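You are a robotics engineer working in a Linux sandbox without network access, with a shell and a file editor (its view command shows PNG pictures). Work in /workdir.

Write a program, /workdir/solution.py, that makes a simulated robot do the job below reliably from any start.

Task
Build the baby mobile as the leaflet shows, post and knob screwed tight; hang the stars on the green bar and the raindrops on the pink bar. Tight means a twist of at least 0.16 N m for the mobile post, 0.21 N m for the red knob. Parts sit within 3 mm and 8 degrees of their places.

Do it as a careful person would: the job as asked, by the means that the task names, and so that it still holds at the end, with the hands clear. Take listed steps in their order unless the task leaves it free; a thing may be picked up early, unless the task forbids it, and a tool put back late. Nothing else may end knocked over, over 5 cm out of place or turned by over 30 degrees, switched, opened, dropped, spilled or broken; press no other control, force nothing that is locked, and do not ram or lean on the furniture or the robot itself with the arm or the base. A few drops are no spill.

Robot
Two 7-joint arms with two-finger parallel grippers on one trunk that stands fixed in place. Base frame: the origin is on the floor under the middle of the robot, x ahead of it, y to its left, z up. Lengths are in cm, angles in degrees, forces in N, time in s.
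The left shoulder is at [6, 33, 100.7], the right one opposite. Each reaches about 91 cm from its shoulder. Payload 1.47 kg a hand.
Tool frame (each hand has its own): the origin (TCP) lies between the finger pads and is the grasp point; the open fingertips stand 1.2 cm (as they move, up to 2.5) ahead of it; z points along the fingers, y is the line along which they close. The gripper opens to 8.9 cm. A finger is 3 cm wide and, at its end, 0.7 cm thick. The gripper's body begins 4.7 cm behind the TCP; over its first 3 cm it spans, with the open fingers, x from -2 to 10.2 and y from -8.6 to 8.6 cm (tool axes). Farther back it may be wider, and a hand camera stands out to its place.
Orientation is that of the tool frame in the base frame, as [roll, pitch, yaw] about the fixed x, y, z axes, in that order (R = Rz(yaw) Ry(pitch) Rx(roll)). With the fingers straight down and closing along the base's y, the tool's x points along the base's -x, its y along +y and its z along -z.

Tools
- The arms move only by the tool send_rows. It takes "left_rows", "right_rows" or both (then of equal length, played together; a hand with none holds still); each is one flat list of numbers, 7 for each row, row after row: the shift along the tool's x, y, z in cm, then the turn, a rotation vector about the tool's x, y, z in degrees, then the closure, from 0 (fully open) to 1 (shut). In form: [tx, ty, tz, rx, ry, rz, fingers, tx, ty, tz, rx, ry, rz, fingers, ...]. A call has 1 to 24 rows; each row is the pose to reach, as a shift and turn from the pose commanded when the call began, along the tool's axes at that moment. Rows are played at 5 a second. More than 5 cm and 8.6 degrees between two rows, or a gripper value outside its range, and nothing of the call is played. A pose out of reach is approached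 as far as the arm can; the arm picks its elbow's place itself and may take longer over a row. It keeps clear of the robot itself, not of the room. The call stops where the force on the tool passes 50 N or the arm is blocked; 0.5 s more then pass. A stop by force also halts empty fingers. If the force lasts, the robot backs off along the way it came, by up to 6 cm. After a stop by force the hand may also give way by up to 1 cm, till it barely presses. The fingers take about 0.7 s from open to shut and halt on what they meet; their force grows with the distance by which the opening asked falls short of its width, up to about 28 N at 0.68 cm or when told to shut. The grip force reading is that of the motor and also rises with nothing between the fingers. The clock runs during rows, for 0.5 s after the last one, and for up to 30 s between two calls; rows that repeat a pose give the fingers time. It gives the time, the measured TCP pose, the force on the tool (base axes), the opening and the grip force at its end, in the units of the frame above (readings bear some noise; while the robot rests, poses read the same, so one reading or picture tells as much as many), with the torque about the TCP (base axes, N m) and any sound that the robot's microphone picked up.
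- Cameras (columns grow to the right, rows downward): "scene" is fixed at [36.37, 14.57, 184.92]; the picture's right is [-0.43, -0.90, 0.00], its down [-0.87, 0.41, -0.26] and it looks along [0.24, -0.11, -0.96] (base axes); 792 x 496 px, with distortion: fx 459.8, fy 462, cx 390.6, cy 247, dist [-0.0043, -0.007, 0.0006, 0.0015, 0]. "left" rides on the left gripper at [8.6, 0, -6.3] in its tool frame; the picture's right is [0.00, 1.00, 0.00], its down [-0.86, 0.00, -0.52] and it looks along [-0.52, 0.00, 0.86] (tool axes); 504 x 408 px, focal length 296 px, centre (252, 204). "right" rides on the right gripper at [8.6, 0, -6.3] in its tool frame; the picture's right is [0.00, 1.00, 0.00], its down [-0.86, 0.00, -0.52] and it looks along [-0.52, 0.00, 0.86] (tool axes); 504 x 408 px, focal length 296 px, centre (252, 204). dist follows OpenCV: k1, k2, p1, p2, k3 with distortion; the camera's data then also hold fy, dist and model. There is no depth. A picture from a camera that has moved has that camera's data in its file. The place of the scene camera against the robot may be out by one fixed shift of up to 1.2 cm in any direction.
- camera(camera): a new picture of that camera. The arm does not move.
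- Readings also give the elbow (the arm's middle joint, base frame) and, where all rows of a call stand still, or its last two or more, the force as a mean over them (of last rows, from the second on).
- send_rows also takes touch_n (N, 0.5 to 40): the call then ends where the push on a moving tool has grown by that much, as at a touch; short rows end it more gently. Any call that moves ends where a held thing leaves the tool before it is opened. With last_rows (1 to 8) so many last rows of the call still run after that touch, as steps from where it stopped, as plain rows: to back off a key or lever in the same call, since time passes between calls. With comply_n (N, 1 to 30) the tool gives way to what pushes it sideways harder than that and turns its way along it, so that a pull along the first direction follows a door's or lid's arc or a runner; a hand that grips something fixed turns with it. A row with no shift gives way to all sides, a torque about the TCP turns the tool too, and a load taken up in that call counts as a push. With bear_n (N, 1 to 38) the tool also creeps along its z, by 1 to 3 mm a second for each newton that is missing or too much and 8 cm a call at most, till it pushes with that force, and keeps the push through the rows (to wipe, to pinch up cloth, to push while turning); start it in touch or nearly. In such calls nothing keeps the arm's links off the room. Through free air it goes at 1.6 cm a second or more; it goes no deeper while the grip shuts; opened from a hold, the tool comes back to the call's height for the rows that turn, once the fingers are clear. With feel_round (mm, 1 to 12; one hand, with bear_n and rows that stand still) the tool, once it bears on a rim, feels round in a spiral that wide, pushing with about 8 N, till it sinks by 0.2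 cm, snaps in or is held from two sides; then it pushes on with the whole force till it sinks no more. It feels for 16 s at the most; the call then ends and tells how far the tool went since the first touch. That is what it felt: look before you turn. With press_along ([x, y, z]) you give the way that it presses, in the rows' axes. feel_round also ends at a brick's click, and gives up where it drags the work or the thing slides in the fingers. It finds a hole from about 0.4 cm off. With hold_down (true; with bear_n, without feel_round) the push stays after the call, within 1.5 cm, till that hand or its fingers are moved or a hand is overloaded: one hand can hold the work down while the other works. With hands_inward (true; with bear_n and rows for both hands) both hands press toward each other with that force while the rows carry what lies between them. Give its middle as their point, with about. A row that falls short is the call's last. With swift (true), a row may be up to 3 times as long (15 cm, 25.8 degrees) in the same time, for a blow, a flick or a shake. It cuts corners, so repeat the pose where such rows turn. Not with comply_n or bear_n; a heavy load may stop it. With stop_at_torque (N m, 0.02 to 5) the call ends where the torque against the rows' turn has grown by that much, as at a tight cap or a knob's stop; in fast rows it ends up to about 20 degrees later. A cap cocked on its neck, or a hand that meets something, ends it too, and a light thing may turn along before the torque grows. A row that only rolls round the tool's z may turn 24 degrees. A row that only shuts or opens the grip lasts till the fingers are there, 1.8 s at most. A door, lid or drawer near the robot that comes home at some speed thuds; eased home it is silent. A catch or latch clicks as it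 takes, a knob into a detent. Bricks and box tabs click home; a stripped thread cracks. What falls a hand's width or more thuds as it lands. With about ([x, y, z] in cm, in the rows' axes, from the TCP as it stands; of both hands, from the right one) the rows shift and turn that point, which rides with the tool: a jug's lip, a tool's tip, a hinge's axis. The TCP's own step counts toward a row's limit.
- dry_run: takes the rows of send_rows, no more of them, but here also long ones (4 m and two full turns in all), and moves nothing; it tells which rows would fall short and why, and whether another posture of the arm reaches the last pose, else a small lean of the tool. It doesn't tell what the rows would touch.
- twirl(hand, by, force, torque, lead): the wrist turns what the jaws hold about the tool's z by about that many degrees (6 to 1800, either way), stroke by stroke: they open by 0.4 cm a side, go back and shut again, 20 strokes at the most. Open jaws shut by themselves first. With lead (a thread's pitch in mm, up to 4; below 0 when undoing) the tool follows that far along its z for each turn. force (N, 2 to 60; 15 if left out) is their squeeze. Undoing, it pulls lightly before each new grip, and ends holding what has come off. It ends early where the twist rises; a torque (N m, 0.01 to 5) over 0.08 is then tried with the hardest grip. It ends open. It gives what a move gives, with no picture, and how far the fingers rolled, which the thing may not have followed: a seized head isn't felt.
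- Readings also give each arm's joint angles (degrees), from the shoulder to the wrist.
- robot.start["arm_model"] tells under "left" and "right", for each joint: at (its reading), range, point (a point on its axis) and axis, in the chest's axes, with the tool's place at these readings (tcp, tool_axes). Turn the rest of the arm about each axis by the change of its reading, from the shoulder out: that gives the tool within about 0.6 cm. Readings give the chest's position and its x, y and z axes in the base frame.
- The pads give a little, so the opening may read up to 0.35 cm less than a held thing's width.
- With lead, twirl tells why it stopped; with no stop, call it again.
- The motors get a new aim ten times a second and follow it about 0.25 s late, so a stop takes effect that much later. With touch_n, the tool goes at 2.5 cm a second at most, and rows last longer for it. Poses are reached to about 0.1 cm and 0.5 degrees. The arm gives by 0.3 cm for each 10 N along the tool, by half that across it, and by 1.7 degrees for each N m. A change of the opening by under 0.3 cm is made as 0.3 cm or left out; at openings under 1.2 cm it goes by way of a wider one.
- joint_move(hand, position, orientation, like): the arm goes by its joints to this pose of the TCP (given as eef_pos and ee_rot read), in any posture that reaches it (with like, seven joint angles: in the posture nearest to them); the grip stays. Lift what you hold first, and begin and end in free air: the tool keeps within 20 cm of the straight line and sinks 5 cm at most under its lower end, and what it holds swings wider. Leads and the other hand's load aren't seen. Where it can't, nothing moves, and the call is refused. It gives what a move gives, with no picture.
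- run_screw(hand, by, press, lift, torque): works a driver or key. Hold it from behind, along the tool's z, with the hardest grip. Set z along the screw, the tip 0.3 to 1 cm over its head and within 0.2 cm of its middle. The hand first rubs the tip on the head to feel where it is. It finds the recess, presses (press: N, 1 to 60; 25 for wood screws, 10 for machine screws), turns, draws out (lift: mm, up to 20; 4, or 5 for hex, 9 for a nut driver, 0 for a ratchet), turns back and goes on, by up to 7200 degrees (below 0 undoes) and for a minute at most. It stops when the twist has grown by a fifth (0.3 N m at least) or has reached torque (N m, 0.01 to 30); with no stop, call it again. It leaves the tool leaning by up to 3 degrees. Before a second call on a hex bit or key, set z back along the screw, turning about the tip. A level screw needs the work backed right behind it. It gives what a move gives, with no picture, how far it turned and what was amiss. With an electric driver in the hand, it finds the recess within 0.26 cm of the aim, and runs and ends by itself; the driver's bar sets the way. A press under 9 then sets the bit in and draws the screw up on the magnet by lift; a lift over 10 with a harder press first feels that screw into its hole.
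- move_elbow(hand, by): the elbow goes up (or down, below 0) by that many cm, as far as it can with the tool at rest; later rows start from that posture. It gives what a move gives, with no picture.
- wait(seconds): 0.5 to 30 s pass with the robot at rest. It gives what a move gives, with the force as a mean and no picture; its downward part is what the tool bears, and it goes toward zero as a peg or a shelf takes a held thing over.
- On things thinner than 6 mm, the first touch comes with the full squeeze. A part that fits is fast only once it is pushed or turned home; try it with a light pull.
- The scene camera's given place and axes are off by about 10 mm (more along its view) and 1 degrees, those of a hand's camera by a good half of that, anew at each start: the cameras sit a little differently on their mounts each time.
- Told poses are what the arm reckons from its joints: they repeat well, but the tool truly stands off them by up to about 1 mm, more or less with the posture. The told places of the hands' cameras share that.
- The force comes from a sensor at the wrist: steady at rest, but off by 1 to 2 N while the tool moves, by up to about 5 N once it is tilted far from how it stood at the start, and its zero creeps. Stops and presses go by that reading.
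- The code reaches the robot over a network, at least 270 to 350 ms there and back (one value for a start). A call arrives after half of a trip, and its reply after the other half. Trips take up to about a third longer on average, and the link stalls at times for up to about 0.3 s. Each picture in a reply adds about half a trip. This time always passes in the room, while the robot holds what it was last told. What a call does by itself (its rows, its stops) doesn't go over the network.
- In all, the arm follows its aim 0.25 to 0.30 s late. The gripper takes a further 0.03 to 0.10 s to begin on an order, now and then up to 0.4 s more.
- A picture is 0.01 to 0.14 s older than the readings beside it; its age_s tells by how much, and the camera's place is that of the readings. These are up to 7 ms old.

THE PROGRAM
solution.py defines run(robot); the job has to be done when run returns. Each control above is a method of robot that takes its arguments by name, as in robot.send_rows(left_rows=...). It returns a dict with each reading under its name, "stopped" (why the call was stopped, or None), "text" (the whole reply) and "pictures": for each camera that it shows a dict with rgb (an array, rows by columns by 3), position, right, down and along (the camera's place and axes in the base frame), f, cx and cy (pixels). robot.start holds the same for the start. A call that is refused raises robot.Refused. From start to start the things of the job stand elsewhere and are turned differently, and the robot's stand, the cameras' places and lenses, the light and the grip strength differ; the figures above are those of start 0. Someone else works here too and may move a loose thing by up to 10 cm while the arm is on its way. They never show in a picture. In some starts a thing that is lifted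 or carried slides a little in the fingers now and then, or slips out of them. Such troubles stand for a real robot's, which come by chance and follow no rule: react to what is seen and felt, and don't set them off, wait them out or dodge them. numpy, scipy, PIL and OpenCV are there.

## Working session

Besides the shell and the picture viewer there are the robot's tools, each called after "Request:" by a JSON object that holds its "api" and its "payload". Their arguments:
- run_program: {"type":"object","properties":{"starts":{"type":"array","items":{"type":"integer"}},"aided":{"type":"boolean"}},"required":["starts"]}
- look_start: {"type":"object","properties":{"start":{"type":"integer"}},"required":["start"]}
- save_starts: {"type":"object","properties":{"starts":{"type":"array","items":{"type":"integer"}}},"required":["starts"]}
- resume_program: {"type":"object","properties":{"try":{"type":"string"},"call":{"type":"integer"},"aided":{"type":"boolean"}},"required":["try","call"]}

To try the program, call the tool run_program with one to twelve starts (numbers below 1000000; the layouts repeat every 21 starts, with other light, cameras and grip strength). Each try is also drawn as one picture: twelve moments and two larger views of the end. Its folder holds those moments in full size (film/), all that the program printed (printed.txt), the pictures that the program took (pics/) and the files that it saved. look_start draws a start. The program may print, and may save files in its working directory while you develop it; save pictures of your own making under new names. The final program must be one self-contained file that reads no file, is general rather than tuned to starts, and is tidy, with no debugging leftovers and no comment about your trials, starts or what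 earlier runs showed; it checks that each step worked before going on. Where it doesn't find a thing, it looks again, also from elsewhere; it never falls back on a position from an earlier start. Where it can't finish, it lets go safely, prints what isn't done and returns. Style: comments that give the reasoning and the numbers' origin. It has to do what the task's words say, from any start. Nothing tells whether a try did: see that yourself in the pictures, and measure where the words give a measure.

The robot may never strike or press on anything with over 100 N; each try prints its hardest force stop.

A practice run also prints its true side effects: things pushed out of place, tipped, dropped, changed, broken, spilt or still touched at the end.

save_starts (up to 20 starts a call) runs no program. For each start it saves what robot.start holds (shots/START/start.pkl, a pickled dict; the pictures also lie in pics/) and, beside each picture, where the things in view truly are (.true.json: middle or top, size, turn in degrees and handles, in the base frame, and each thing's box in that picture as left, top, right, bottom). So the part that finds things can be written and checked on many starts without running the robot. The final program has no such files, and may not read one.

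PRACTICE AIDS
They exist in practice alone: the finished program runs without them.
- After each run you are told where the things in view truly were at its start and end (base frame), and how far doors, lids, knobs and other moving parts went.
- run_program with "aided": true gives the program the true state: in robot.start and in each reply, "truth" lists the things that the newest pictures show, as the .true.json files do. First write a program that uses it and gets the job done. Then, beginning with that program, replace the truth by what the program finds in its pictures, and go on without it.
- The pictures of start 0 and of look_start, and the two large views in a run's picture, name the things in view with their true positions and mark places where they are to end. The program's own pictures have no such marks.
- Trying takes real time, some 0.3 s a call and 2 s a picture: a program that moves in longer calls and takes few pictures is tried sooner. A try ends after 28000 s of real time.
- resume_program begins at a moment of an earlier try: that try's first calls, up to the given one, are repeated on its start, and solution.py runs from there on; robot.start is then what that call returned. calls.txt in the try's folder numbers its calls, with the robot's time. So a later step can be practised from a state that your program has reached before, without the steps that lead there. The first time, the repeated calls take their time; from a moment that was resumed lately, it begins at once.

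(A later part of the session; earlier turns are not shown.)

```bash
cd /workdir; ls -la m w; wc -l m/*.py; cat m/0_head.py m/1_parts.py
```

```text
m:
total 112
drwxr-xr-x 2 agent agent  4096 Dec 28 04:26 .
drwxr-xr-x 8 agent agent  4096 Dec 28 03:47 ..
-rw-r--r-- 1 agent agent  3102 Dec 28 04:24 0_head.py
-rw-r--r-- 1 agent agent 13338 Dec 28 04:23 1_parts.py
-rw-r--r-- 1 agent agent 18244 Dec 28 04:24 2_vision.py
-rw-r--r-- 1 agent agent 16776 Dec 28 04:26 3_arm.py
-rw-r--r-- 1 agent agent 11224 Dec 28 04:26 4_bench.py
-rw-r--r-- 1 agent agent 13947 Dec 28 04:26 5_handle.py
-rw-r--r-- 1 agent agent 12509 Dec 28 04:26 6_job.py

w:
total 37636
drwxr-xr-x 2 agent agent     4096 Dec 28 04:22 .
drwxr-xr-x 8 agent agent     4096 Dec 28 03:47 ..
-rw-r--r-- 1 agent agent   790238 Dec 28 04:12 a.jpg
-rw-r--r-- 1 agent agent   501293 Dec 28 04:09 b.jpg
-rw-r--r-- 1 agent agent      916 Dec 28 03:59 ba.py
-rw-r--r-- 1 agent agent     2464 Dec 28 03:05 base.py
-rw-r--r-- 1 agent agent 29614932 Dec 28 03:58 cams.pkl
-rw-r--r-- 1 agent agent  4922281 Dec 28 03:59 data.pkl
-rw-r--r-- 1 agent agent     1988 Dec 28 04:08 dbg.py
-rw-r--r-- 1 agent agent      660 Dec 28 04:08 dev.py
-rw-r--r-- 1 agent agent     2711 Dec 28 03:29 e1.py
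-rw-r--r-- 1 agent agent     1602 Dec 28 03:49 e2.py
-rw-r--r-- 1 agent agent     1772 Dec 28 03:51 e3.py
-rw-r--r-- 1 agent agent     2203 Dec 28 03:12 exp.py
-rw-r--r-- 1 agent agent    21906 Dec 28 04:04 fits.pkl
-rw-r--r-- 1 agent agent    21906 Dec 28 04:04 fits_cam.pkl
-rw-r--r-- 1 agent agent     1430 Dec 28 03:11 kin.py
-rw-r--r-- 1 agent agent      965 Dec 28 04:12 lay.py
-rw-r--r-- 1 agent agent   335290 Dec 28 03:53 left.jpg
-rw-r--r-- 1 agent agent      648 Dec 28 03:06 mont.py
-rw-r--r-- 1 agent agent     2178 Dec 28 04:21 o1.txt
-rw-r--r-- 1 agent agent     2226 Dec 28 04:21 o2.txt
-rw-r--r-- 1 agent agent     1210 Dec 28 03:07 rect.py
-rw-r--r-- 1 agent agent   304399 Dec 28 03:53 right.jpg
-rw-r--r-- 1 agent agent      319 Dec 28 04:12 sc.py
-rw-r--r-- 1 agent agent   544543 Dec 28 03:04 scenes0.jpg
-rw-r--r-- 1 agent agent   537498 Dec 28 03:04 scenes1.jpg
-rw-r--r-- 1 agent agent   515139 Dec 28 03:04 scenes2.jpg
-rw-r--r-- 1 agent agent   256861 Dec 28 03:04 scenes3.jpg
-rw-r--r-- 1 agent agent    18647 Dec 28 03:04 summary.txt
-rw-r--r-- 1 agent agent     1033 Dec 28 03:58 t1.py
-rw-r--r-- 1 agent agent     1560 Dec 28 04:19 t10.py
-rw-r--r-- 1 agent agent     1032 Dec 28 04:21 t11.py
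-rw-r--r-- 1 agent agent      739 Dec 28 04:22 t12.py
-rw-r--r-- 1 agent agent      800 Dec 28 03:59 t2.py
-rw-r--r-- 1 agent agent      975 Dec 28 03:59 t3.py
-rw-r--r-- 1 agent agent     2056 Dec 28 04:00 t4.py
-rw-r--r-- 1 agent agent      948 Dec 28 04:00 t5.py
-rw-r--r-- 1 agent agent     1143 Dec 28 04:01 t6.py
-rw-r--r-- 1 agent agent     1146 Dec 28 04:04 t6b.py
-rw-r--r-- 1 agent agent     5047 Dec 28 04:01 t7.py
-rw-r--r-- 1 agent agent      777 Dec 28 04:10 t8.py
-rw-r--r-- 1 agent agent      554 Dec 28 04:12 t8l.py
-rw-r--r-- 1 agent agent     1091 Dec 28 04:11 t9.py
  116 m/0_head.py
  260 m/1_parts.py
  344 m/2_vision.py
  332 m/3_arm.py
  214 m/4_bench.py
  261 m/5_handle.py
  233 m/6_job.py
 1760 total
"""Builds the baby mobile: foot, post, drum, green bar, pink bar, knob, stars, raindrops.

Every part has a solid model. Its outline is fitted to the edges in the pictures, on the table,
in the fingers and on the mobile. A small planner chooses arm, grip and path from those poses.
Each step looks, acts and checks; one that did not work is begun again from a fresh look.

Units are cm, degrees, N and N m. A pose is a 4 x 4 matrix; most functions also take stacks.
"""
import copy
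import functools
import itertools
from collections import namedtuple

import cv2
import numpy as np
from scipy.spatial import ConvexHull, cKDTree
from scipy.spatial.transform import Rotation

TABLE = 74.0  # height of the table top
X, Y, Z = np.eye(3)


class Trouble(Exception):
    """An attempt did not work; its step may be begun again from a fresh look."""


# ---------------------------------------------------------------- geometry

def norm(v):
    return np.linalg.norm(v, axis=-1)


def unit(v):
    return v / np.maximum(norm(v), 1e-9)[..., None]


def ramp(value, zero, one):
    return np.clip((value - zero) / (one - zero), 0, 1)


def wrap(angle, period=360):
    return (angle + period / 2) % period - period / 2


def shift(offset):
    offset = np.asarray(offset, float)
    pose = np.tile(np.eye(4), offset.shape[:-1] + (1, 1))
    pose[..., :3, 3] = offset
    return pose


def turn(rotation_vector):
    vector = np.asarray(rotation_vector, float)
    pose = shift(np.zeros_like(vector))
    pose[..., :3, :3] = Rotation.from_rotvec(vector, degrees=True).as_matrix()
    return pose


def turns(axis, angles):
    return turn(np.outer(angles, axis))


def swing(pose, point, rotation_vector):
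    """The pose after a turn about a point, both in the outer frame."""
    return shift(point) @ turn(rotation_vector) @ shift(-point) @ pose


def frame(z, x, origin=(0, 0, 0)):
    z = unit(np.asarray(z, float))
    y = unit(np.cross(z, x))
    pose = shift(origin)
    pose[:3, :3] = np.column_stack([np.cross(y, z), y, z])
    return pose


def place(pose):
    return pose[..., :3, 3]


def rotation_vector(pose):
    return Rotation.from_matrix(pose[..., :3, :3]).as_rotvec(degrees=True)


def carry(pose, points):
    """Points of the pose's own frame, in the outer frame."""
    return points @ np.swapaxes(pose[..., :3, :3], -1, -2) + place(pose)[..., None, :]


def heading(v):
    return np.degrees(np.arctan2(v[..., 1], v[..., 0]))


def toward(angle):
    return np.array([np.cos(np.radians(angle)), np.sin(np.radians(angle)), 0])


def angle_between(a, b):
    return np.degrees(np.arccos(np.clip(np.sum(unit(a) * unit(b), -1), -1, 1)))


def thin(points, cell):
    """Indices of one point for each grid cell."""
    return np.unique(np.floor(points / cell).astype(int), axis=0, return_index=True)[1]


def grid(reach, cell):
    """Points of a level square grid round the origin."""
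    steps = np.arange(-reach, reach, cell)
    return np.stack(np.meshgrid(steps, steps, [0.0]), -1).reshape(-1, 3)


def level_distance(a, b):
    return norm((a - b)[..., :2])


inverse = np.linalg.inv


# ---------------------------------------------------------------- solid models

class Piece:
    """A convex solid of one colour, with sample points along its edges and on its faces."""

    def __init__(self, colour, corners):
        corners = np.asarray(corners, float)
        hull = ConvexHull(corners)
        self.colour, self.corners = colour, corners
        self.centre = corners.mean(0)
        self.radius = norm(corners - self.centre).max()
        self.planes = hull.equations[thin(hull.equations + 5e-5, 1e-4)]
        edges, skin = [], []
        for i, (triangle, neighbours) in enumerate(zip(hull.simplices, hull.neighbors)):
            for k, j in enumerate(neighbours):
                if i < j and hull.equations[i, :3] @ hull.equations[j, :3] < 0.99999:
                    a, b = corners[np.delete(triangle, k)]
                    count = int(norm(b - a) / 0.25) + 1
                    rest = np.r_[unit(b - a), self.centre, hull.equations[i], hull.equations[j]]
                    points = a + np.outer((np.arange(count) + 0.5) / count, b - a)
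                    edges.append(np.c_[points, np.tile(rest, (count, 1))])
            a, b, c = corners[triangle]
            u, v = np.meshgrid(*(np.linspace(0, 1, int(norm(side) / 0.5) + 2)
                                 for side in (b - a, c - a)))
            inside = u + v <= 1
            skin.append(a + np.outer(u[inside], b - a) + np.outer(v[inside], c - a))
        self.edges = np.vstack(edges)  # point, direction, piece's centre, the two faces' planes
        self.skin = np.vstack(skin)


def box(colour, xs, ys, zs):
    return Piece(colour, list(itertools.product(xs, ys, zs)))


def lathe(colour, profile, axis=Z, sides=24):
    """A round piece from (radius, position along the axis) pairs."""
    spokes = carry(turns(axis, np.arange(sides) * 360 / sides), Y[None])[:, 0]
    return Piece(colour, np.vstack([r * spokes + h * axis for r, h in profile]))


def hole(radius, height):
    """The mouth of a hole, drawn as a thin disc on its face."""
    return lathe('hole', [(radius, height - 0.01), (radius, height + 0.01)])


# A place to grip: the pads close along the axis, and the fingertips reach past the point by an
# overlap between least and most. The planner prefers grips of low cost.
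Grip = namedtuple('Grip', 'point axis width least most cost')
SAME, SPINS = np.eye(4)[None], turns(Z, range(0, 360, 15))


class Shape:
    """A kind of part.

    rests: turns that lay it on a stable side, those that suit the job better first.
    twins: turns that leave it as it was.
    """

    def __init__(self, colour, pieces, rests=SAME, twins=SAME, grips=()):
        self.colour, self.pieces, self.twins, self.grips = colour, pieces, twins, grips
        self.corners = np.vstack([p.corners for p in pieces])
        self.centre = (self.corners.min(0) + self.corners.max(0)) / 2
        self.radius = norm(self.corners - self.centre).max()
        self.edges = np.vstack([p.edges for p in pieces])
        self.edge_colours = np.concatenate([[p.colour] * len(p.edges) for p in pieces])
        skin = np.vstack([p.skin for p in pieces])
        self.skin = skin[thin(skin, 0.5)]
        rests = np.array(rests) @ shift(-self.centre)
        self.rests = shift(np.outer(-carry(rests, self.corners)[..., 2].min(1), Z)) @ rests

    def distance(self, points):
        """How far the points are outside it: exact off its faces, a little short off its edges."""
        return np.min([(points @ p.planes[:, :3].T + p.planes[:, 3]).max(-1) for p in self.pieces], 0)

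    def plus(self, other, pose, colour=None):
        """This shape with another one added to it."""
        added = [Piece(colour or p.colour, carry(pose, p.corners)) for p in other.pieces]
        return Shape(self.colour, self.pieces + added)

    def rest_of(self, pose):
        """The number of the rest that is nearest to this pose."""
        ups = (pose @ self.twins)[:, 2, :3]
        return int((ups @ self.rests[:, 2, :3].T).max(0).argmax())


def cross_bar(colour, notch):
    """A bar along x; its half-depth notch is on top (notch = 1) or underneath (-1)."""
    def block(xs, zs):  # with its long edges rounded
        return Piece(colour, [*itertools.product(xs, (-1.2, 1.2), np.multiply(zs, 0.88)),
                              *itertools.product(xs, (-1.12, 1.12), zs)])

    pieces = [block((-1.225, 1.225), (0, -0.8 * notch)), hole(0.55, 0), hole(0.55, -0.8 * notch)]
    bead = [(0.43, 12.53), (0.7, 12.88), (0.71, 13.36), (0.3, 13.8)]
    for end in (-1, 1):
        pieces += [block((1.225 * end, 10 * end), (-0.8, 0.8)), lathe('wood', bead, X * end, 12),
                   lathe('wood', [(0.43, 10), (0.43, 12.6)], X * end, 12)]
    # 3.4 cm off the middle the fingers clear the other bar and leave the hole in view.
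    grips = [Grip(X * x, axis, width, -0.1, 0.9, x / 3 - 1) for x in (3.4, 5.8, 8.3)
             for axis, width in ((Y, 2.4), (Z, 1.6))]
    return Shape(colour, pieces, turns(X, (0, 90, 180)), turns(Z, (0, 180)), grips)


def ornament(colour, polygons, middle, edge_rests, body_grips):
    """An ornament cut from 1.6 cm board: its ring round the z axis, its body toward -x."""
    ring = [[r * toward(b) for r in (1.15, 1.8) for b in (a, a + 15)] for a in range(0, 360, 15)]
    pieces = [Piece(colour, [corner + z * Z for corner in polygon for z in (-0.8, 0.8)])
              for polygon in ring + polygons]
    rests = [np.eye(4)] + [frame(-toward(a), Z).T for a in edge_rests]
    grips = [Grip(0 * X, toward(90 + a), 3.6, -0.1, 0.9, abs(a) / 40) for a in range(-45, 46, 15)]
    grips += [Grip(middle, Z, 1.6, 0, 1.2, 1)] + body_grips
    return Shape(colour, pieces, rests, turns(X, (0, 180)), grips)


def star():
    middle = -4.17 * X
    arm = ((0, 0), (1.6, -36), (2.78, -3.5), (2.78, 3.5), (1.6, 36))
    arms = [[middle + r * toward(a + b) for r, b in arm] for a in range(0, 360, 72)]
    # One pad takes a point, the other the two points opposite.
    grips = [Grip(middle + 0.23 * toward(a), toward(a), 5.1, -0.1, 0.9, 2.5) for a in (72, -72)]
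    return ornament('yellow', arms, middle, (180, 108), grips)


def raindrop():
    middle = -5.45 * X
    outline = [middle + 2.3 * toward(a) for a in range(60, 301, 10)]
    outline += [-1.65 * X + y * Y for y in (-0.5, 0.5)]
    grips = [Grip(middle, toward(90 + a), 4.6, -0.1, 0.9, 0.8) for a in (-15, 0, 15)]
    return ornament('blue', [outline], middle, (82,), grips)


# Outer sizes are those of the parts; the inner ones were measured in close pictures of them.
FOOT = Shape('wood', [lathe('wood', [(7.5, 0), (7.55, 2.0), (7.2, 2.4)], sides=64),
                      lathe('steel', [(0.4, 2.4), (0.4, 3.7)], sides=12)],
             twins=SPINS, grips=[Grip(3.2 * Z, Y, 0.8, -0.25, 0.55, 0)])
# Lying, the post rests on its base and the end of its shaft. From above, the fingers only reach
# the shaft's last centimetre before the stud meets the palm.
POST = Shape('wood', [lathe('wood', [(2.2, 0), (2.2, 1.7), (1.29, 2.96)], sides=32),
                      lathe('wood', [(1.29, 2.96), (1.29, 17.0)]),
                      lathe('wood', [(0.53, 17.0), (0.53, 21.5)], sides=16),
                      lathe('steel', [(0.37, 21.5), (0.37, 22.8)], sides=12)],
             turns(Y, (0, 93.5)), SPINS,
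             [Grip(Z * h, Y, 2.6, 0.35, 1.2, abs(h - 9) / 8) for h in (4.6, 7, 9.5, 12, 14.5)]
             + [Grip(Z * 16.45, Y, 2.6, 0.5, 0.55, 1.5)])
DRUM = Shape('white', [lathe('shade', [(2.8, -1.45), (2.8, 1.45)], sides=40),
                       *(lathe('white', [(2.8, z), (2.8, 0.98 * z)], sides=40) for z in (-1.5, 1.5)),
                       hole(0.55, 1.5), hole(0.55, -1.5)],
             turns(Y, (0, 90)), np.vstack([SPINS, turn(180 * Y) @ SPINS]),
             [Grip(0 * Z, Y, 5.6, -0.3, 0.9, 0)])
KNOB = Shape('red', [lathe('red', [(1.03, -1.4), (1.58, -0.8), (1.57, 0.67), (0.85, 1.4)]),
                     hole(0.42, -1.4)],
             turns(Y, (0, 90, 180)), SPINS, [Grip(0 * Z, Y, 3.15, 0, 0.8, 0)])
GREEN, PINK, STAR, RAINDROP = cross_bar('green', 1), cross_bar('pink', -1), star(), raindrop()
# The leaflet is a 42 cm sheet that leans back over its base; its lower edge is the x axis.
LEAN = np.tan(np.radians(30))
LEAFLET = Shape('paper', [Piece('paper', [(x, y + (z - 0.3) * LEAN, z) for x in (-21, 21)
                                          for y in (0, 0.1) for z in (0.3, 26.5)]),
                          box('mask', (-21, 21), (0.8, 19.3), (0, 0.1))])

# Where each part belongs in the foot's frame, from stacking their heights. The pegs are free from
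# 10 to 12.6 cm, and a ring hangs with its middle 0.72 cm under its peg's axis.
PLAY = 0.72
HUNG = turns(Z, (0, 180, 90, 270)) @ frame(X, Z, (11.3, 0, 23.2 - PLAY))
PLACES = {POST: [shift(2.4 * Z)], DRUM: [shift(20.9 * Z)], GREEN: [shift(23.2 * Z)],
          PINK: [shift(23.2 * Z) @ turn(90 * Z)], KNOB: [shift(25.4 * Z)],
          STAR: HUNG[:2], RAINDROP: HUNG[2:]}


class Body:
    """A thing and where it is: in the base frame or, while it is held, in its tool's frame."""

    def __init__(self, name, shape, pose=None, holder=None):
        self.name, self.shape, self.pose, self.holder = name, shape, pose, holder
        self.sure = False  # whether a hand's camera has seen it there

    def at(self, pose):
        return Body(self.name, self.shape, pose, self.holder)

    def seen_from(self, view):
        """Its pose in the base frame at the time of that picture."""
        return view.tool @ self.pose if self.holder else self.pose

    @property
    def middle(self):
        return carry(self.pose, self.shape.centre[None])[0]


# ---------------------------------------------------------------- the hand's own shape

OPEN = 8.88  # widest opening
PAD = 1.5    # half a finger's width


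def fingertip(gap):
    """How far the fingertips stand ahead of the TCP: the linkage draws them back as it opens."""
    return np.interp(gap, (0, 1.3, 2.7, 4.5, 6.2, OPEN), (2.44, 2.51, 2.53, 2.39, 2.1, 1.26))


# Each finger as its camera sees it, from the pad's face and the tip; fitted to many pictures.
# Pieces of the colour 'mask' only hide things.
FINGERS = [Shape('black', [box('black', (-1.61, 1.61), (side * 0.055, side * 0.67), (-3.0, -0.44)),
                           box('black', (-1.39, 1.39), (side * -0.025, side * 0.055), (-5.5, -0.35)),
                           box('mask', (-1.3, 1.75), (side * 0.055, side * 1.0), (-6.5, -2.3)),
                           box('mask', (-1.0, 2.0), (side * 0.3, side * 4.5), (-8.0, -4.0))])
           for side in (-1, 1)]


def hand_balls(gap):
    """Balls (x, y, z, radius) in the tool frame that fill the hand at this opening."""
    tip, balls = fingertip(gap), []
    knuckle = np.array([np.interp(gap, (1.8, OPEN), ends) for ends in ((4.6, 7.2), (-4.7, -6.8))])
    for side in (-1, 1):
        balls += [(x, side * (gap / 2 + y), tip, 0) for x in (-PAD, PAD) for y in (0, 0.7)]
        for xs, depths, r in (((-1.15, 0, 1.15), (0.35, 1.0), 0.35),
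                              ((-0.85, 0.85), (1.7, 2.7, 3.7), 0.65)):
            balls += [(x, side * (gap / 2 + r), tip - d, r) for x in xs for d in depths]
        for y, z in np.linspace((gap / 2 + 1.6, tip - 5), knuckle, 3):
            balls.append((0, side * y, z, 1.5))
        balls += [(0, side * 2.8, -7.3, 2.6), (0, side * 1.6, -11.5, 3.8)]
    balls += [(0, 0, -7.3, 2.6), (-4.3, 0, -10.2, 2.5), (9.2, 0, -8.3, 2.1), (6.3, 0, -10.2, 1.5)]
    return np.array(balls + [(0, 0, z, 4.2) for z in (-16, -20, -24)])


class Holds(namedtuple('Holds', 'poses widths prices')):
    """Ways to hold a part: the tool's poses in the part's frame, and the widths between the pads."""

    def where(self, choice):
        return Holds(*(field[choice] for field in self))

    def dearer(self, extra):
        """With these prices added: the cheapest first, and those of infinite price left out."""
        prices = self.prices + extra
        order = np.argsort(prices)[:np.isfinite(prices).sum()]
        return Holds(self.poses, self.widths, prices).where(order)

    @property
    def count(self):
        return len(self.prices)


@functools.cache
def holds_of(shape):
    """Each grip from every side, at several depths, in the pads' middle or toward their edges."""
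    around = (turns(Y, range(0, 360, 15))[:, None] @ turns(Z, (0, 180))).reshape(-1, 4, 4)
    found = []
    for grip in shape.grips:
        facing = X if grip.axis @ Z else Z
        base = frame(facing, np.cross(grip.axis, facing), grip.point)
        balls = hand_balls(grip.width + 0.6)
        for overlap in np.arange(grip.most, grip.least - 0.01, -0.2):
            for aside in (0, -0.8, 0.8):
                poses = base @ around @ shift((aside, 0, overlap - fingertip(grip.width)))
                poses = poses[(shape.distance(carry(poses, balls[:, :3])) - balls[:, 3]).min(1) > 0.19]
                # A part's origin is its hole, which the camera should see.
                hidden = ramp(-place(inverse(poses))[:, 0], 1, 3)
                prices = grip.cost + 2 * (grip.most - overlap) + 0.8 * abs(aside) + hidden
                found += [(twin @ poses, np.full(len(poses), grip.width), prices) for twin in shape.twins]
    holds = Holds(*map(np.concatenate, zip(*found)))
    return holds.where(thin(holds.poses.reshape(-1, 16) + 0.0123, 0.05))
```

```bash
cd /workdir; cat m/2_vision.py
```

```text
# ---------------------------------------------------------------- pictures

# Hue (middle, half-width) and the saturation at which a colour starts and is sure, once the table
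# has been balanced to grey. Pink is washed out to pale lilac where the light glances off it.
HUES = {'wood': (34, 13, 0.22, 0.38), 'yellow': (50, 9, 0.30, 0.50), 'green': (120, 30, 0.15, 0.35),
        'blue': (205, 20, 0.22, 0.42), 'pink': (325, 26, 0.08, 0.25), 'red': (2, 11, 0.35, 0.58)}


def tint(colour, rgb):
    """How much each pixel looks like that colour, from 0 to 1; the table is (1, 1, 1)."""
    hue, saturation, value = np.moveaxis(cv2.cvtColor(rgb, cv2.COLOR_RGB2HSV), -1, 0)
    if colour in HUES:
        middle, width, faint, sure = HUES[colour]
        return (ramp(np.abs(wrap(hue - middle)), width + 5, width - 3)
                * ramp(saturation, faint, sure) * ramp(value, 0.1, 0.25))
    if colour == 'ink':
        return ramp(saturation, 0.25, 0.45)
    if colour == 'black':
        return ramp(value, 0.7, 0.3)
    if colour == 'grey':
        return ramp(saturation, 0.2, 0.1) * ramp(value, 0.3, 0.5) * ramp(value, 1.45, 1.25)
    # Upright paper catches less light than the white drum's top.
    return ramp(saturation, 0.3, 0.2) * ramp(value, 1.03, 1.2 if colour == 'paper' else 1.4)


def in_work_area(points, nearest=40, farthest=115, spread=72):
    """Whether points lie in the sector ahead of the robot where its table can be."""
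    distance = norm(points[..., :2])
    return (distance > nearest) & (distance < farthest) & (np.abs(heading(points)) < spread)


class Camera:
    """A camera's pose in the frame that carries it: as told, and a correction that is fitted."""

    def __init__(self, picture, carrier=np.eye(4)):
        self.told = inverse(carrier) @ frame(picture['along'], picture['right'], picture['position'])
        self.error = np.eye(4)


class View:
    """One picture, with the pose of the tool that took it and that tool's fingers."""

    def __init__(self, picture, camera, tool=np.eye(4), fingers=()):
        self.camera, self.tool, self.fingers = camera, tool, list(fingers)
        self.matrix = np.array([[picture['f'], 0, picture['cx'] - 0.5],
                                [0, picture.get('fy', picture['f']), picture['cy'] - 0.5], [0, 0, 1]])
        self.rgb = picture['rgb'].astype(np.float32)
        if 'dist' in picture:
            self.rgb = cv2.undistort(self.rgb, self.matrix, np.asarray(picture['dist']))
        self.size = np.array(self.rgb.shape[1::-1])
        self.rgb /= np.float32(self.table_colour())

    def without_fingers(self):
        view = copy.copy(self)
        view.fingers = []
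        return view

    def table_colour(self):
        """The grey table shows this picture's colour cast and exposure."""
        pixels = np.mgrid[:self.size[0]:4, :self.size[1]:4].reshape(2, -1).T
        rays, eye = self.rays(pixels) @ self.pose[:3, :3].T, place(self.pose)
        spots = eye + rays * ((TABLE - eye[2]) / np.minimum(rays[:, 2:], -1e-3))
        on_table = in_work_area(spots, 58, 95, 55)
        colours = self.rgb[pixels[:, 1], pixels[:, 0]][on_table if on_table.mean() > 0.1 else ...]
        colours = np.vstack([colours[colours.min(1) > 45], (128, 128, 128)])
        hues, cast = colours / colours.mean(1, keepdims=True), np.ones(3)
        for spread in (0.25, 0.12, 0.06):
            distance = norm(hues - cast)
            grey = distance <= max(spread, distance.min())
            cast = np.median(hues[grey], 0)
        return cast * np.median(colours[grey].mean(1))

    @property
    def pose(self):
        return self.tool @ self.camera.told @ self.camera.error

    def pixels(self, local):
        """Pixels of points in the camera's frame; those behind it land outside the picture."""
        scaled = local / np.maximum(local[..., 2:], 1e-3)
        return np.where(local[..., 2:] > 1, (scaled @ self.matrix.T)[..., :2], -1e4)

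    def project(self, points):
        return self.pixels(carry(inverse(self.pose), points))

    def rays(self, pixels):
        """Rays in the camera's frame, each of depth 1."""
        return np.c_[pixels, np.ones(len(pixels))] @ inverse(self.matrix).T

    def inside(self, pixels, border=5):
        return ((pixels > border) & (pixels < self.size - 1 - border)).all(-1)

    def sample(self, layer, points):
        """A layer's values at the points' pixels; zero outside the picture."""
        column, row = np.moveaxis(np.clip(self.project(points) + 1.5, 0, self.size + 1).astype(int), -1, 0)
        return np.pad(layer, 1)[row, column]

    def uncovered(self, bodies):
        """1 for the pixels that show neither these bodies nor the fingers."""
        layer = np.ones(self.rgb.shape[:2], np.float32)
        for body in (*bodies, *self.fingers):
            for piece in body.shape.pieces:
                local = carry(inverse(self.pose) @ body.seen_from(self), piece.corners)
                if local[:, 2].max() > 1.5:
                    pixels = self.pixels(np.maximum(local, (-np.inf, -np.inf, 1.5)))
                    cv2.fillConvexPoly(layer, cv2.convexHull(np.int32(pixels + 0.5)), 0)
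        return layer

    def cast(self, pixels, bodies):
        """Depth and colour of the first piece along each pixel's ray."""
        rays = self.rays(pixels)
        depth, colour = np.full(len(rays), np.inf), np.full(len(rays), '', 'U8')
        for body in (*bodies, *self.fingers):
            to_body = inverse(body.seen_from(self)) @ self.pose
            eye, ways = place(to_body), rays @ to_body[:3, :3].T
            lines = unit(ways)

            def passing(solid):
                offset = solid.centre - eye
                return np.flatnonzero(offset @ offset - (lines @ offset) ** 2 < solid.radius ** 2)

            for piece in body.shape.pieces if len(passing(body.shape)) else ():
                near = passing(piece)
                slope = ways[near] @ piece.planes[:, :3].T + 1e-12
                reach = -(piece.planes[:, :3] @ eye + piece.planes[:, 3]) / slope
                enter = np.where(slope < 0, reach, 0).max(1)
                hit = (enter < np.where(slope > 0, reach, np.inf).min(1)) & (enter < depth[near])
                depth[near[hit]], colour[near[hit]] = enter[hit], piece.colour
        return depth, colour


# ---------------------------------------------------------------- fitting outlines to edges

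class Outline:
    """Points of a body's outline that a view should show, each with the colours on its two sides."""

    def __init__(self, view, body, others):
        self.view, self.body = view, body
        edges, colours = body.shape.edges, body.shape.edge_colours
        eye = np.r_[place(inverse(body.seen_from(view)) @ view.pose), 1]
        rim = ((edges[:, 9:13] @ eye > 0) != (edges[:, 13:17] @ eye > 0)) & (colours != 'mask')
        self.edges, inner = edges[rim], colours[rim]
        local, pixels, normals = self.projected()
        keep = np.flatnonzero(view.inside(pixels))
        keep = keep[thin(np.c_[pixels[keep], np.round(normals[keep]) * 2.5], 2.5)]
        depth, outer = view.cast(pixels[keep] + 1.5 * normals[keep], [body, *others])
        shown = (depth > local[keep, 2] - 0.3) & (outer != inner[keep]) & (outer != 'mask')
        self.edges, self.inner, self.outer = self.edges[keep[shown]], inner[keep[shown]], outer[shown]

    def projected(self):
        """The points in the camera's frame, their pixels, and their outward normals in the picture."""
        pose = inverse(self.view.pose) @ self.body.seen_from(self.view)
        local = carry(pose, self.edges[:, :3])
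        across = np.cross(local, self.edges[:, 3:6] @ pose[:3, :3].T)
        across *= np.sign(np.sum(across * (local - carry(pose, self.edges[:, 6:9])), 1))[:, None]
        return local, self.view.pixels(local), unit(across[:, :2])

    def search(self, reach):
        """Looks for each point's edge within reach (cm) along its normal.

        Returns the points, normals, offsets in pixels, and how convincing each edge is (0 to 1).
        """
        local, pixels, normals = self.projected()
        step = np.maximum(reach * self.view.matrix[0, 0] / np.maximum(local[:, 2], 1) / 12, 0.5)
        along = np.arange(-16, 17) * step[:, None]
        spots = (pixels[:, None] + along[..., None] * normals[:, None]).astype(np.float32)
        rgb = cv2.remap(self.view.rgb, spots[..., 0], spots[..., 1], cv2.INTER_LINEAR,
                        borderMode=cv2.BORDER_REPLICATE)
        # Shading darkens a part's side and the table at its foot, so hue tells more than brightness.
        hues = 1.5 * rgb / (rgb.mean(-1, keepdims=True) + 0.5)
        signal = np.where(np.isin(self.inner, list(HUES))[:, None, None], hues, rgb)
        change = norm(signal[:, 5:-3] - signal[:, 3:-5])
        # The right edge has the part's colour on its inner side only; a hole, on its outer side.
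        fits = np.full(change.shape, 0.7)
        for colour in {*self.inner, *self.outer} & {*HUES, 'white', 'paper', 'black'}:
            score = tint(colour, rgb)
            drop = score[:, :-8] - score[:, 8:]
            fits[self.inner == colour] = drop[self.inner == colour]
            mouth = (self.inner == 'hole') & (self.outer == colour)
            fits[mouth] = 0.5 - 0.5 * drop[mouth]
        merit = np.sqrt(change) * (np.maximum(fits, 0) + 0.15)
        best = (merit * (1 - 0.5 * np.linspace(-1, 1, 25) ** 2)).argmax(1)
        rows = np.arange(len(best))
        window = np.clip(best[:, None] + np.arange(-2, 3), 0, 24)
        weights = change[rows[:, None], window] ** 4 + 1e-12
        offset = ((weights * window).sum(1) / weights.sum(1) - 12) * step
        return local, normals, offset, ramp(merit[rows, best], 0.05, 0.25)


class Fit(namedtuple('Fit', 'body good bad')):
    """A fitted body, and how many of its outline points do and do not lie on an edge."""

    @property
    def support(self):
        return self.good / (self.good + self.bad + 5)

    @property
    def worth(self):
        """For comparing fits of one thing: few misses tell more than many hits."""
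        return self.good ** 0.5 * self.support ** 3


# How far a pose may well be off: three shifts, and three turns about the body's middle.
FIXED = (1e-4,) * 6
LEVEL = (1, 1, 1e-4, 1e-4, 1e-4, 15)  # on the table, as it lay before
LYING = (1, 1, 0.1, 0.7, 0.7, 15)     # on the table
LEANING = (1.5, 1.5, 1, 12, 12, 15)   # on some other part
GRIPPED = (0.6, 0.1, 0.5, 1, 8, 1)    # between the pads, in the tool's axes
STANDING = (1, 1, 0.1, 0.3, 0.3, 10)  # the mobile


def fit(bodies, slacks, views, others=(), reaches=(1.2, 0.6, 0.3, 0.15), camera=None):
    """Moves the bodies' outlines onto the edges in the views, by robust least squares.

    Returns a Fit for each body and leaves the given ones as they are. A camera that is given
    has its error fitted too.
    """
    first, bodies = bodies, [body.at(body.pose) for body in bodies]
    slack = np.r_[np.ravel(slacks), (0.6, 0.6, 0.6, 0.7, 0.7, 0.7) if camera else FIXED]
    for reach in reaches:
        outlines = [(k, Outline(view, body, [b for b in (*bodies, *others) if b is not body]))
                    for k, body in enumerate(bodies) for view in views]
        for _ in range(3):
            pairs = [(b.middle - a.middle, b.pose @ inverse(a.pose)) for a, b in zip(first, bodies)]
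            error = camera.error if camera else np.eye(4)
            moved = np.concatenate([np.r_[offset, rotation_vector(turned)]
                                    for offset, turned in pairs + [(place(error), error)]])
            matrix, vector = np.diag(slack ** -2.0), -moved / slack ** 2
            good, bad = np.zeros((2, len(bodies)))
            for k, outline in outlines:
                if not len(outline.edges):
                    continue
                view, body = outline.view, bodies[k]
                local, normals, offset, merit = outline.search(reach)
                scale = view.matrix[0, 0] / np.maximum(local[:, 2], 1)
                pull = np.c_[normals, -np.sum(normals * local[:, :2], 1) / local[:, 2]] * scale[:, None]
                to_camera = inverse(view.pose) @ body.seen_from(view) @ inverse(body.pose)
                lever = local - carry(to_camera, body.middle[None])
                rows = np.zeros((len(local), len(slack)))
                rows[:, 6 * k:6 * k + 3] = pull @ to_camera[:3, :3]
                rows[:, 6 * k + 3:6 * k + 6] = np.radians(np.cross(lever, pull) @ to_camera[:3, :3])
                rows[:, -6:] = -np.c_[pull, np.radians(np.cross(local, pull))]
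                # Neighbouring points share their errors, so each counts as if it were 2 px off.
                spread = 0.7 + 0.35 * reach * scale
                weight = merit / (1 + (offset / spread) ** 2) ** 2 / (1.3 + spread) ** 2
                matrix += rows.T @ (rows * weight[:, None])
                vector += rows.T @ (offset * weight)
                agree = merit * ramp(np.abs(offset) - 0.04 * scale, 2.0, 1.0)
                good[k] += agree.sum()
                bad[k] += (1 - agree).sum()
            steps = np.linalg.solve(matrix, vector).reshape(-1, 6)
            for body, step in zip(bodies, steps):
                body.pose = shift(step[:3]) @ swing(body.pose, body.middle, step[3:])
            if camera:
                camera.error = camera.error @ shift(steps[-1, :3]) @ turn(steps[-1, 3:])
    return [Fit(*values) for values in zip(bodies, good, bad)]


def refit(body, views, others, reaches=(1.2, 0.6, 0.3, 0.15)):
    """Fits a loose body as it lay, or leaning on something if two views clearly say so."""
    result, = fit([body], [LYING], views, others, reaches)
    if len(views) > 1 and result.support < 0.9:
        leaning, = fit([body], [LEANING], views, others, (2.0, *reaches))
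        if leaning.worth > 1.25 * result.worth and leaning.support > 0.7:
            return leaning
    return result


# ---------------------------------------------------------------- finding things

def probes(shape, rest):
    """Points on the top of a resting shape, and points on the table around it."""
    skin = carry(rest, np.vstack([0.85 * p.skin + 0.15 * p.centre for p in shape.pieces
                                  if p.colour == shape.colour]))
    inner = skin[skin[:, 2] > 0.3 * skin[:, 2].max()]
    footprint = carry(rest, shape.skin) * (X + Y)
    cell = max(0.7, shape.radius / 8)
    around = grid(shape.radius + 2 * cell, 0.4)
    outer = around[np.abs(cKDTree(footprint).query(around)[0] - 1.3 * cell) < 0.2]
    return inner[thin(inner, cell)], outer[thin(outer, 1.5 * cell)] + 0.5 * Z


def guesses(view, shape, others, spots):
    """(score, pose) for ways the shape may lie on the spots: its colour on it, grey round it."""
    shown = view.uncovered(others)
    own, grey = tint(shape.colour, view.rgb) * shown, tint('grey', view.rgb) * shown
    spots = spots[thin(spots, max(0.6, shape.radius / 12))]
    found = []
    for rest in shape.rests:
        inner, outer = probes(shape, rest)
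        cross = carry(rest, shape.centre[None]) + 0.9 * np.array([X, Y, -X, -Y, 0 * Z])
        ring = carry(SPINS, np.array([(shape.radius + 1.5) * X]))[:, 0]
        near = spots[view.sample(own, spots[:, None] + cross).max(1) > 0.3]
        near = near[view.sample(grey, near[:, None] + ring).mean(1) > 0.12]
        upright = len(shape.twins) > 2 and abs(rest[2, 2]) > 0.9
        yaws = turns(Z, [0] if upright else np.arange(0, 360, np.clip(100 / shape.radius, 6, 30)))
        scores = np.array([
            view.sample(1.5 * own - 0.5 * shown, near[:, None] + carry(yaw, inner)).mean(1)
            + view.sample(0.5 * grey - own, near[:, None] + carry(yaw, outer)).mean(1) for yaw in yaws])
        for _ in range(2 if len(near) else 0):
            j, i = np.unravel_index(scores.argmax(), scores.shape)
            found.append((scores[j, i], shift(near[i]) @ yaws[j] @ rest))
            scores[np.ix_(yaws[:, 0, :2] @ yaws[j, 0, :2] > 0, norm(near - near[i]) < shape.radius)] = -1
    return found


def leaflet_guesses(view, shape, others, spots):
    """Its paper is as pale as the robot's arms, so the leaflet is known by its printed pictures."""
    def on_sheet(*rows):  # (height, places across), read off a picture of it
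        return np.array([(x, (z - 0.3) * LEAN, z) for z, xs in rows for x in xs])

    printed = on_sheet((19, (-17, -13)), (12.6, (-15, -5, 5, 15)), (9.7, (-15, -5, 5, 15)),
                       (6.3, (-10,)), (4.2, (9, 11)), (2.3, (-10,)))
    blank = on_sheet((2, (-19, -15, -4, 0, 4, 16, 19)), (5.5, (-19, -15, -4, 16, 19)))
    paper, grey = tint('paper', view.rgb) * view.uncovered(others), tint('grey', view.rgb)
    ink = cv2.dilate(tint('ink', view.rgb), np.ones((5, 5), np.uint8))
    spots = spots[thin(spots, 1.0)]
    spots = spots[view.sample(paper, spots + 3 * Z) > 0.2]
    if not len(spots):
        return []
    poses = (shift(spots)[:, None] @ turns(Z, range(-160, -10, 3))).reshape(-1, 4, 4)
    scores = (view.sample(ink, carry(poses, printed)).mean(1)
              * view.sample(paper * (1 - ink), carry(poses, blank)).mean(1)
              * view.sample(grey, carry(poses, np.outer(range(-18, 19, 6), X) - 2 * Y)).mean(1))
    return [(scores.max() ** (1 / 3), poses[scores.argmax()])]


def locate(body, views, others, spots):
    """The best Fit of the body on any of the spots, or None if it is not in the views."""
    guess = leaflet_guesses if body.shape is LEAFLET else guesses
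    found = [each for view in views for each in guess(view, body.shape, others, spots)]
    found.sort(key=lambda each: -each[0])
    best, most, rests = None, 0, []
    reaches = (max(1.2, body.shape.radius / 8), 1.0, 0.5, 0.15)
    for score, pose in found:
        rests.append(body.shape.rest_of(pose))
        if score > max(0.3, 0.6 * found[0][0]) and rests.count(rests[-1]) <= 3:
            result = refit(body.at(pose), views, others, reaches)
            # Some rests differ only in a hole or notch; the usual one wins unless the edges object.
            worth = result.worth * score ** 0.5 * (1 if rests[-1] else 1.1)
            if result.support > 0.45 and worth > most:
                best, most = result, worth
    return best
```

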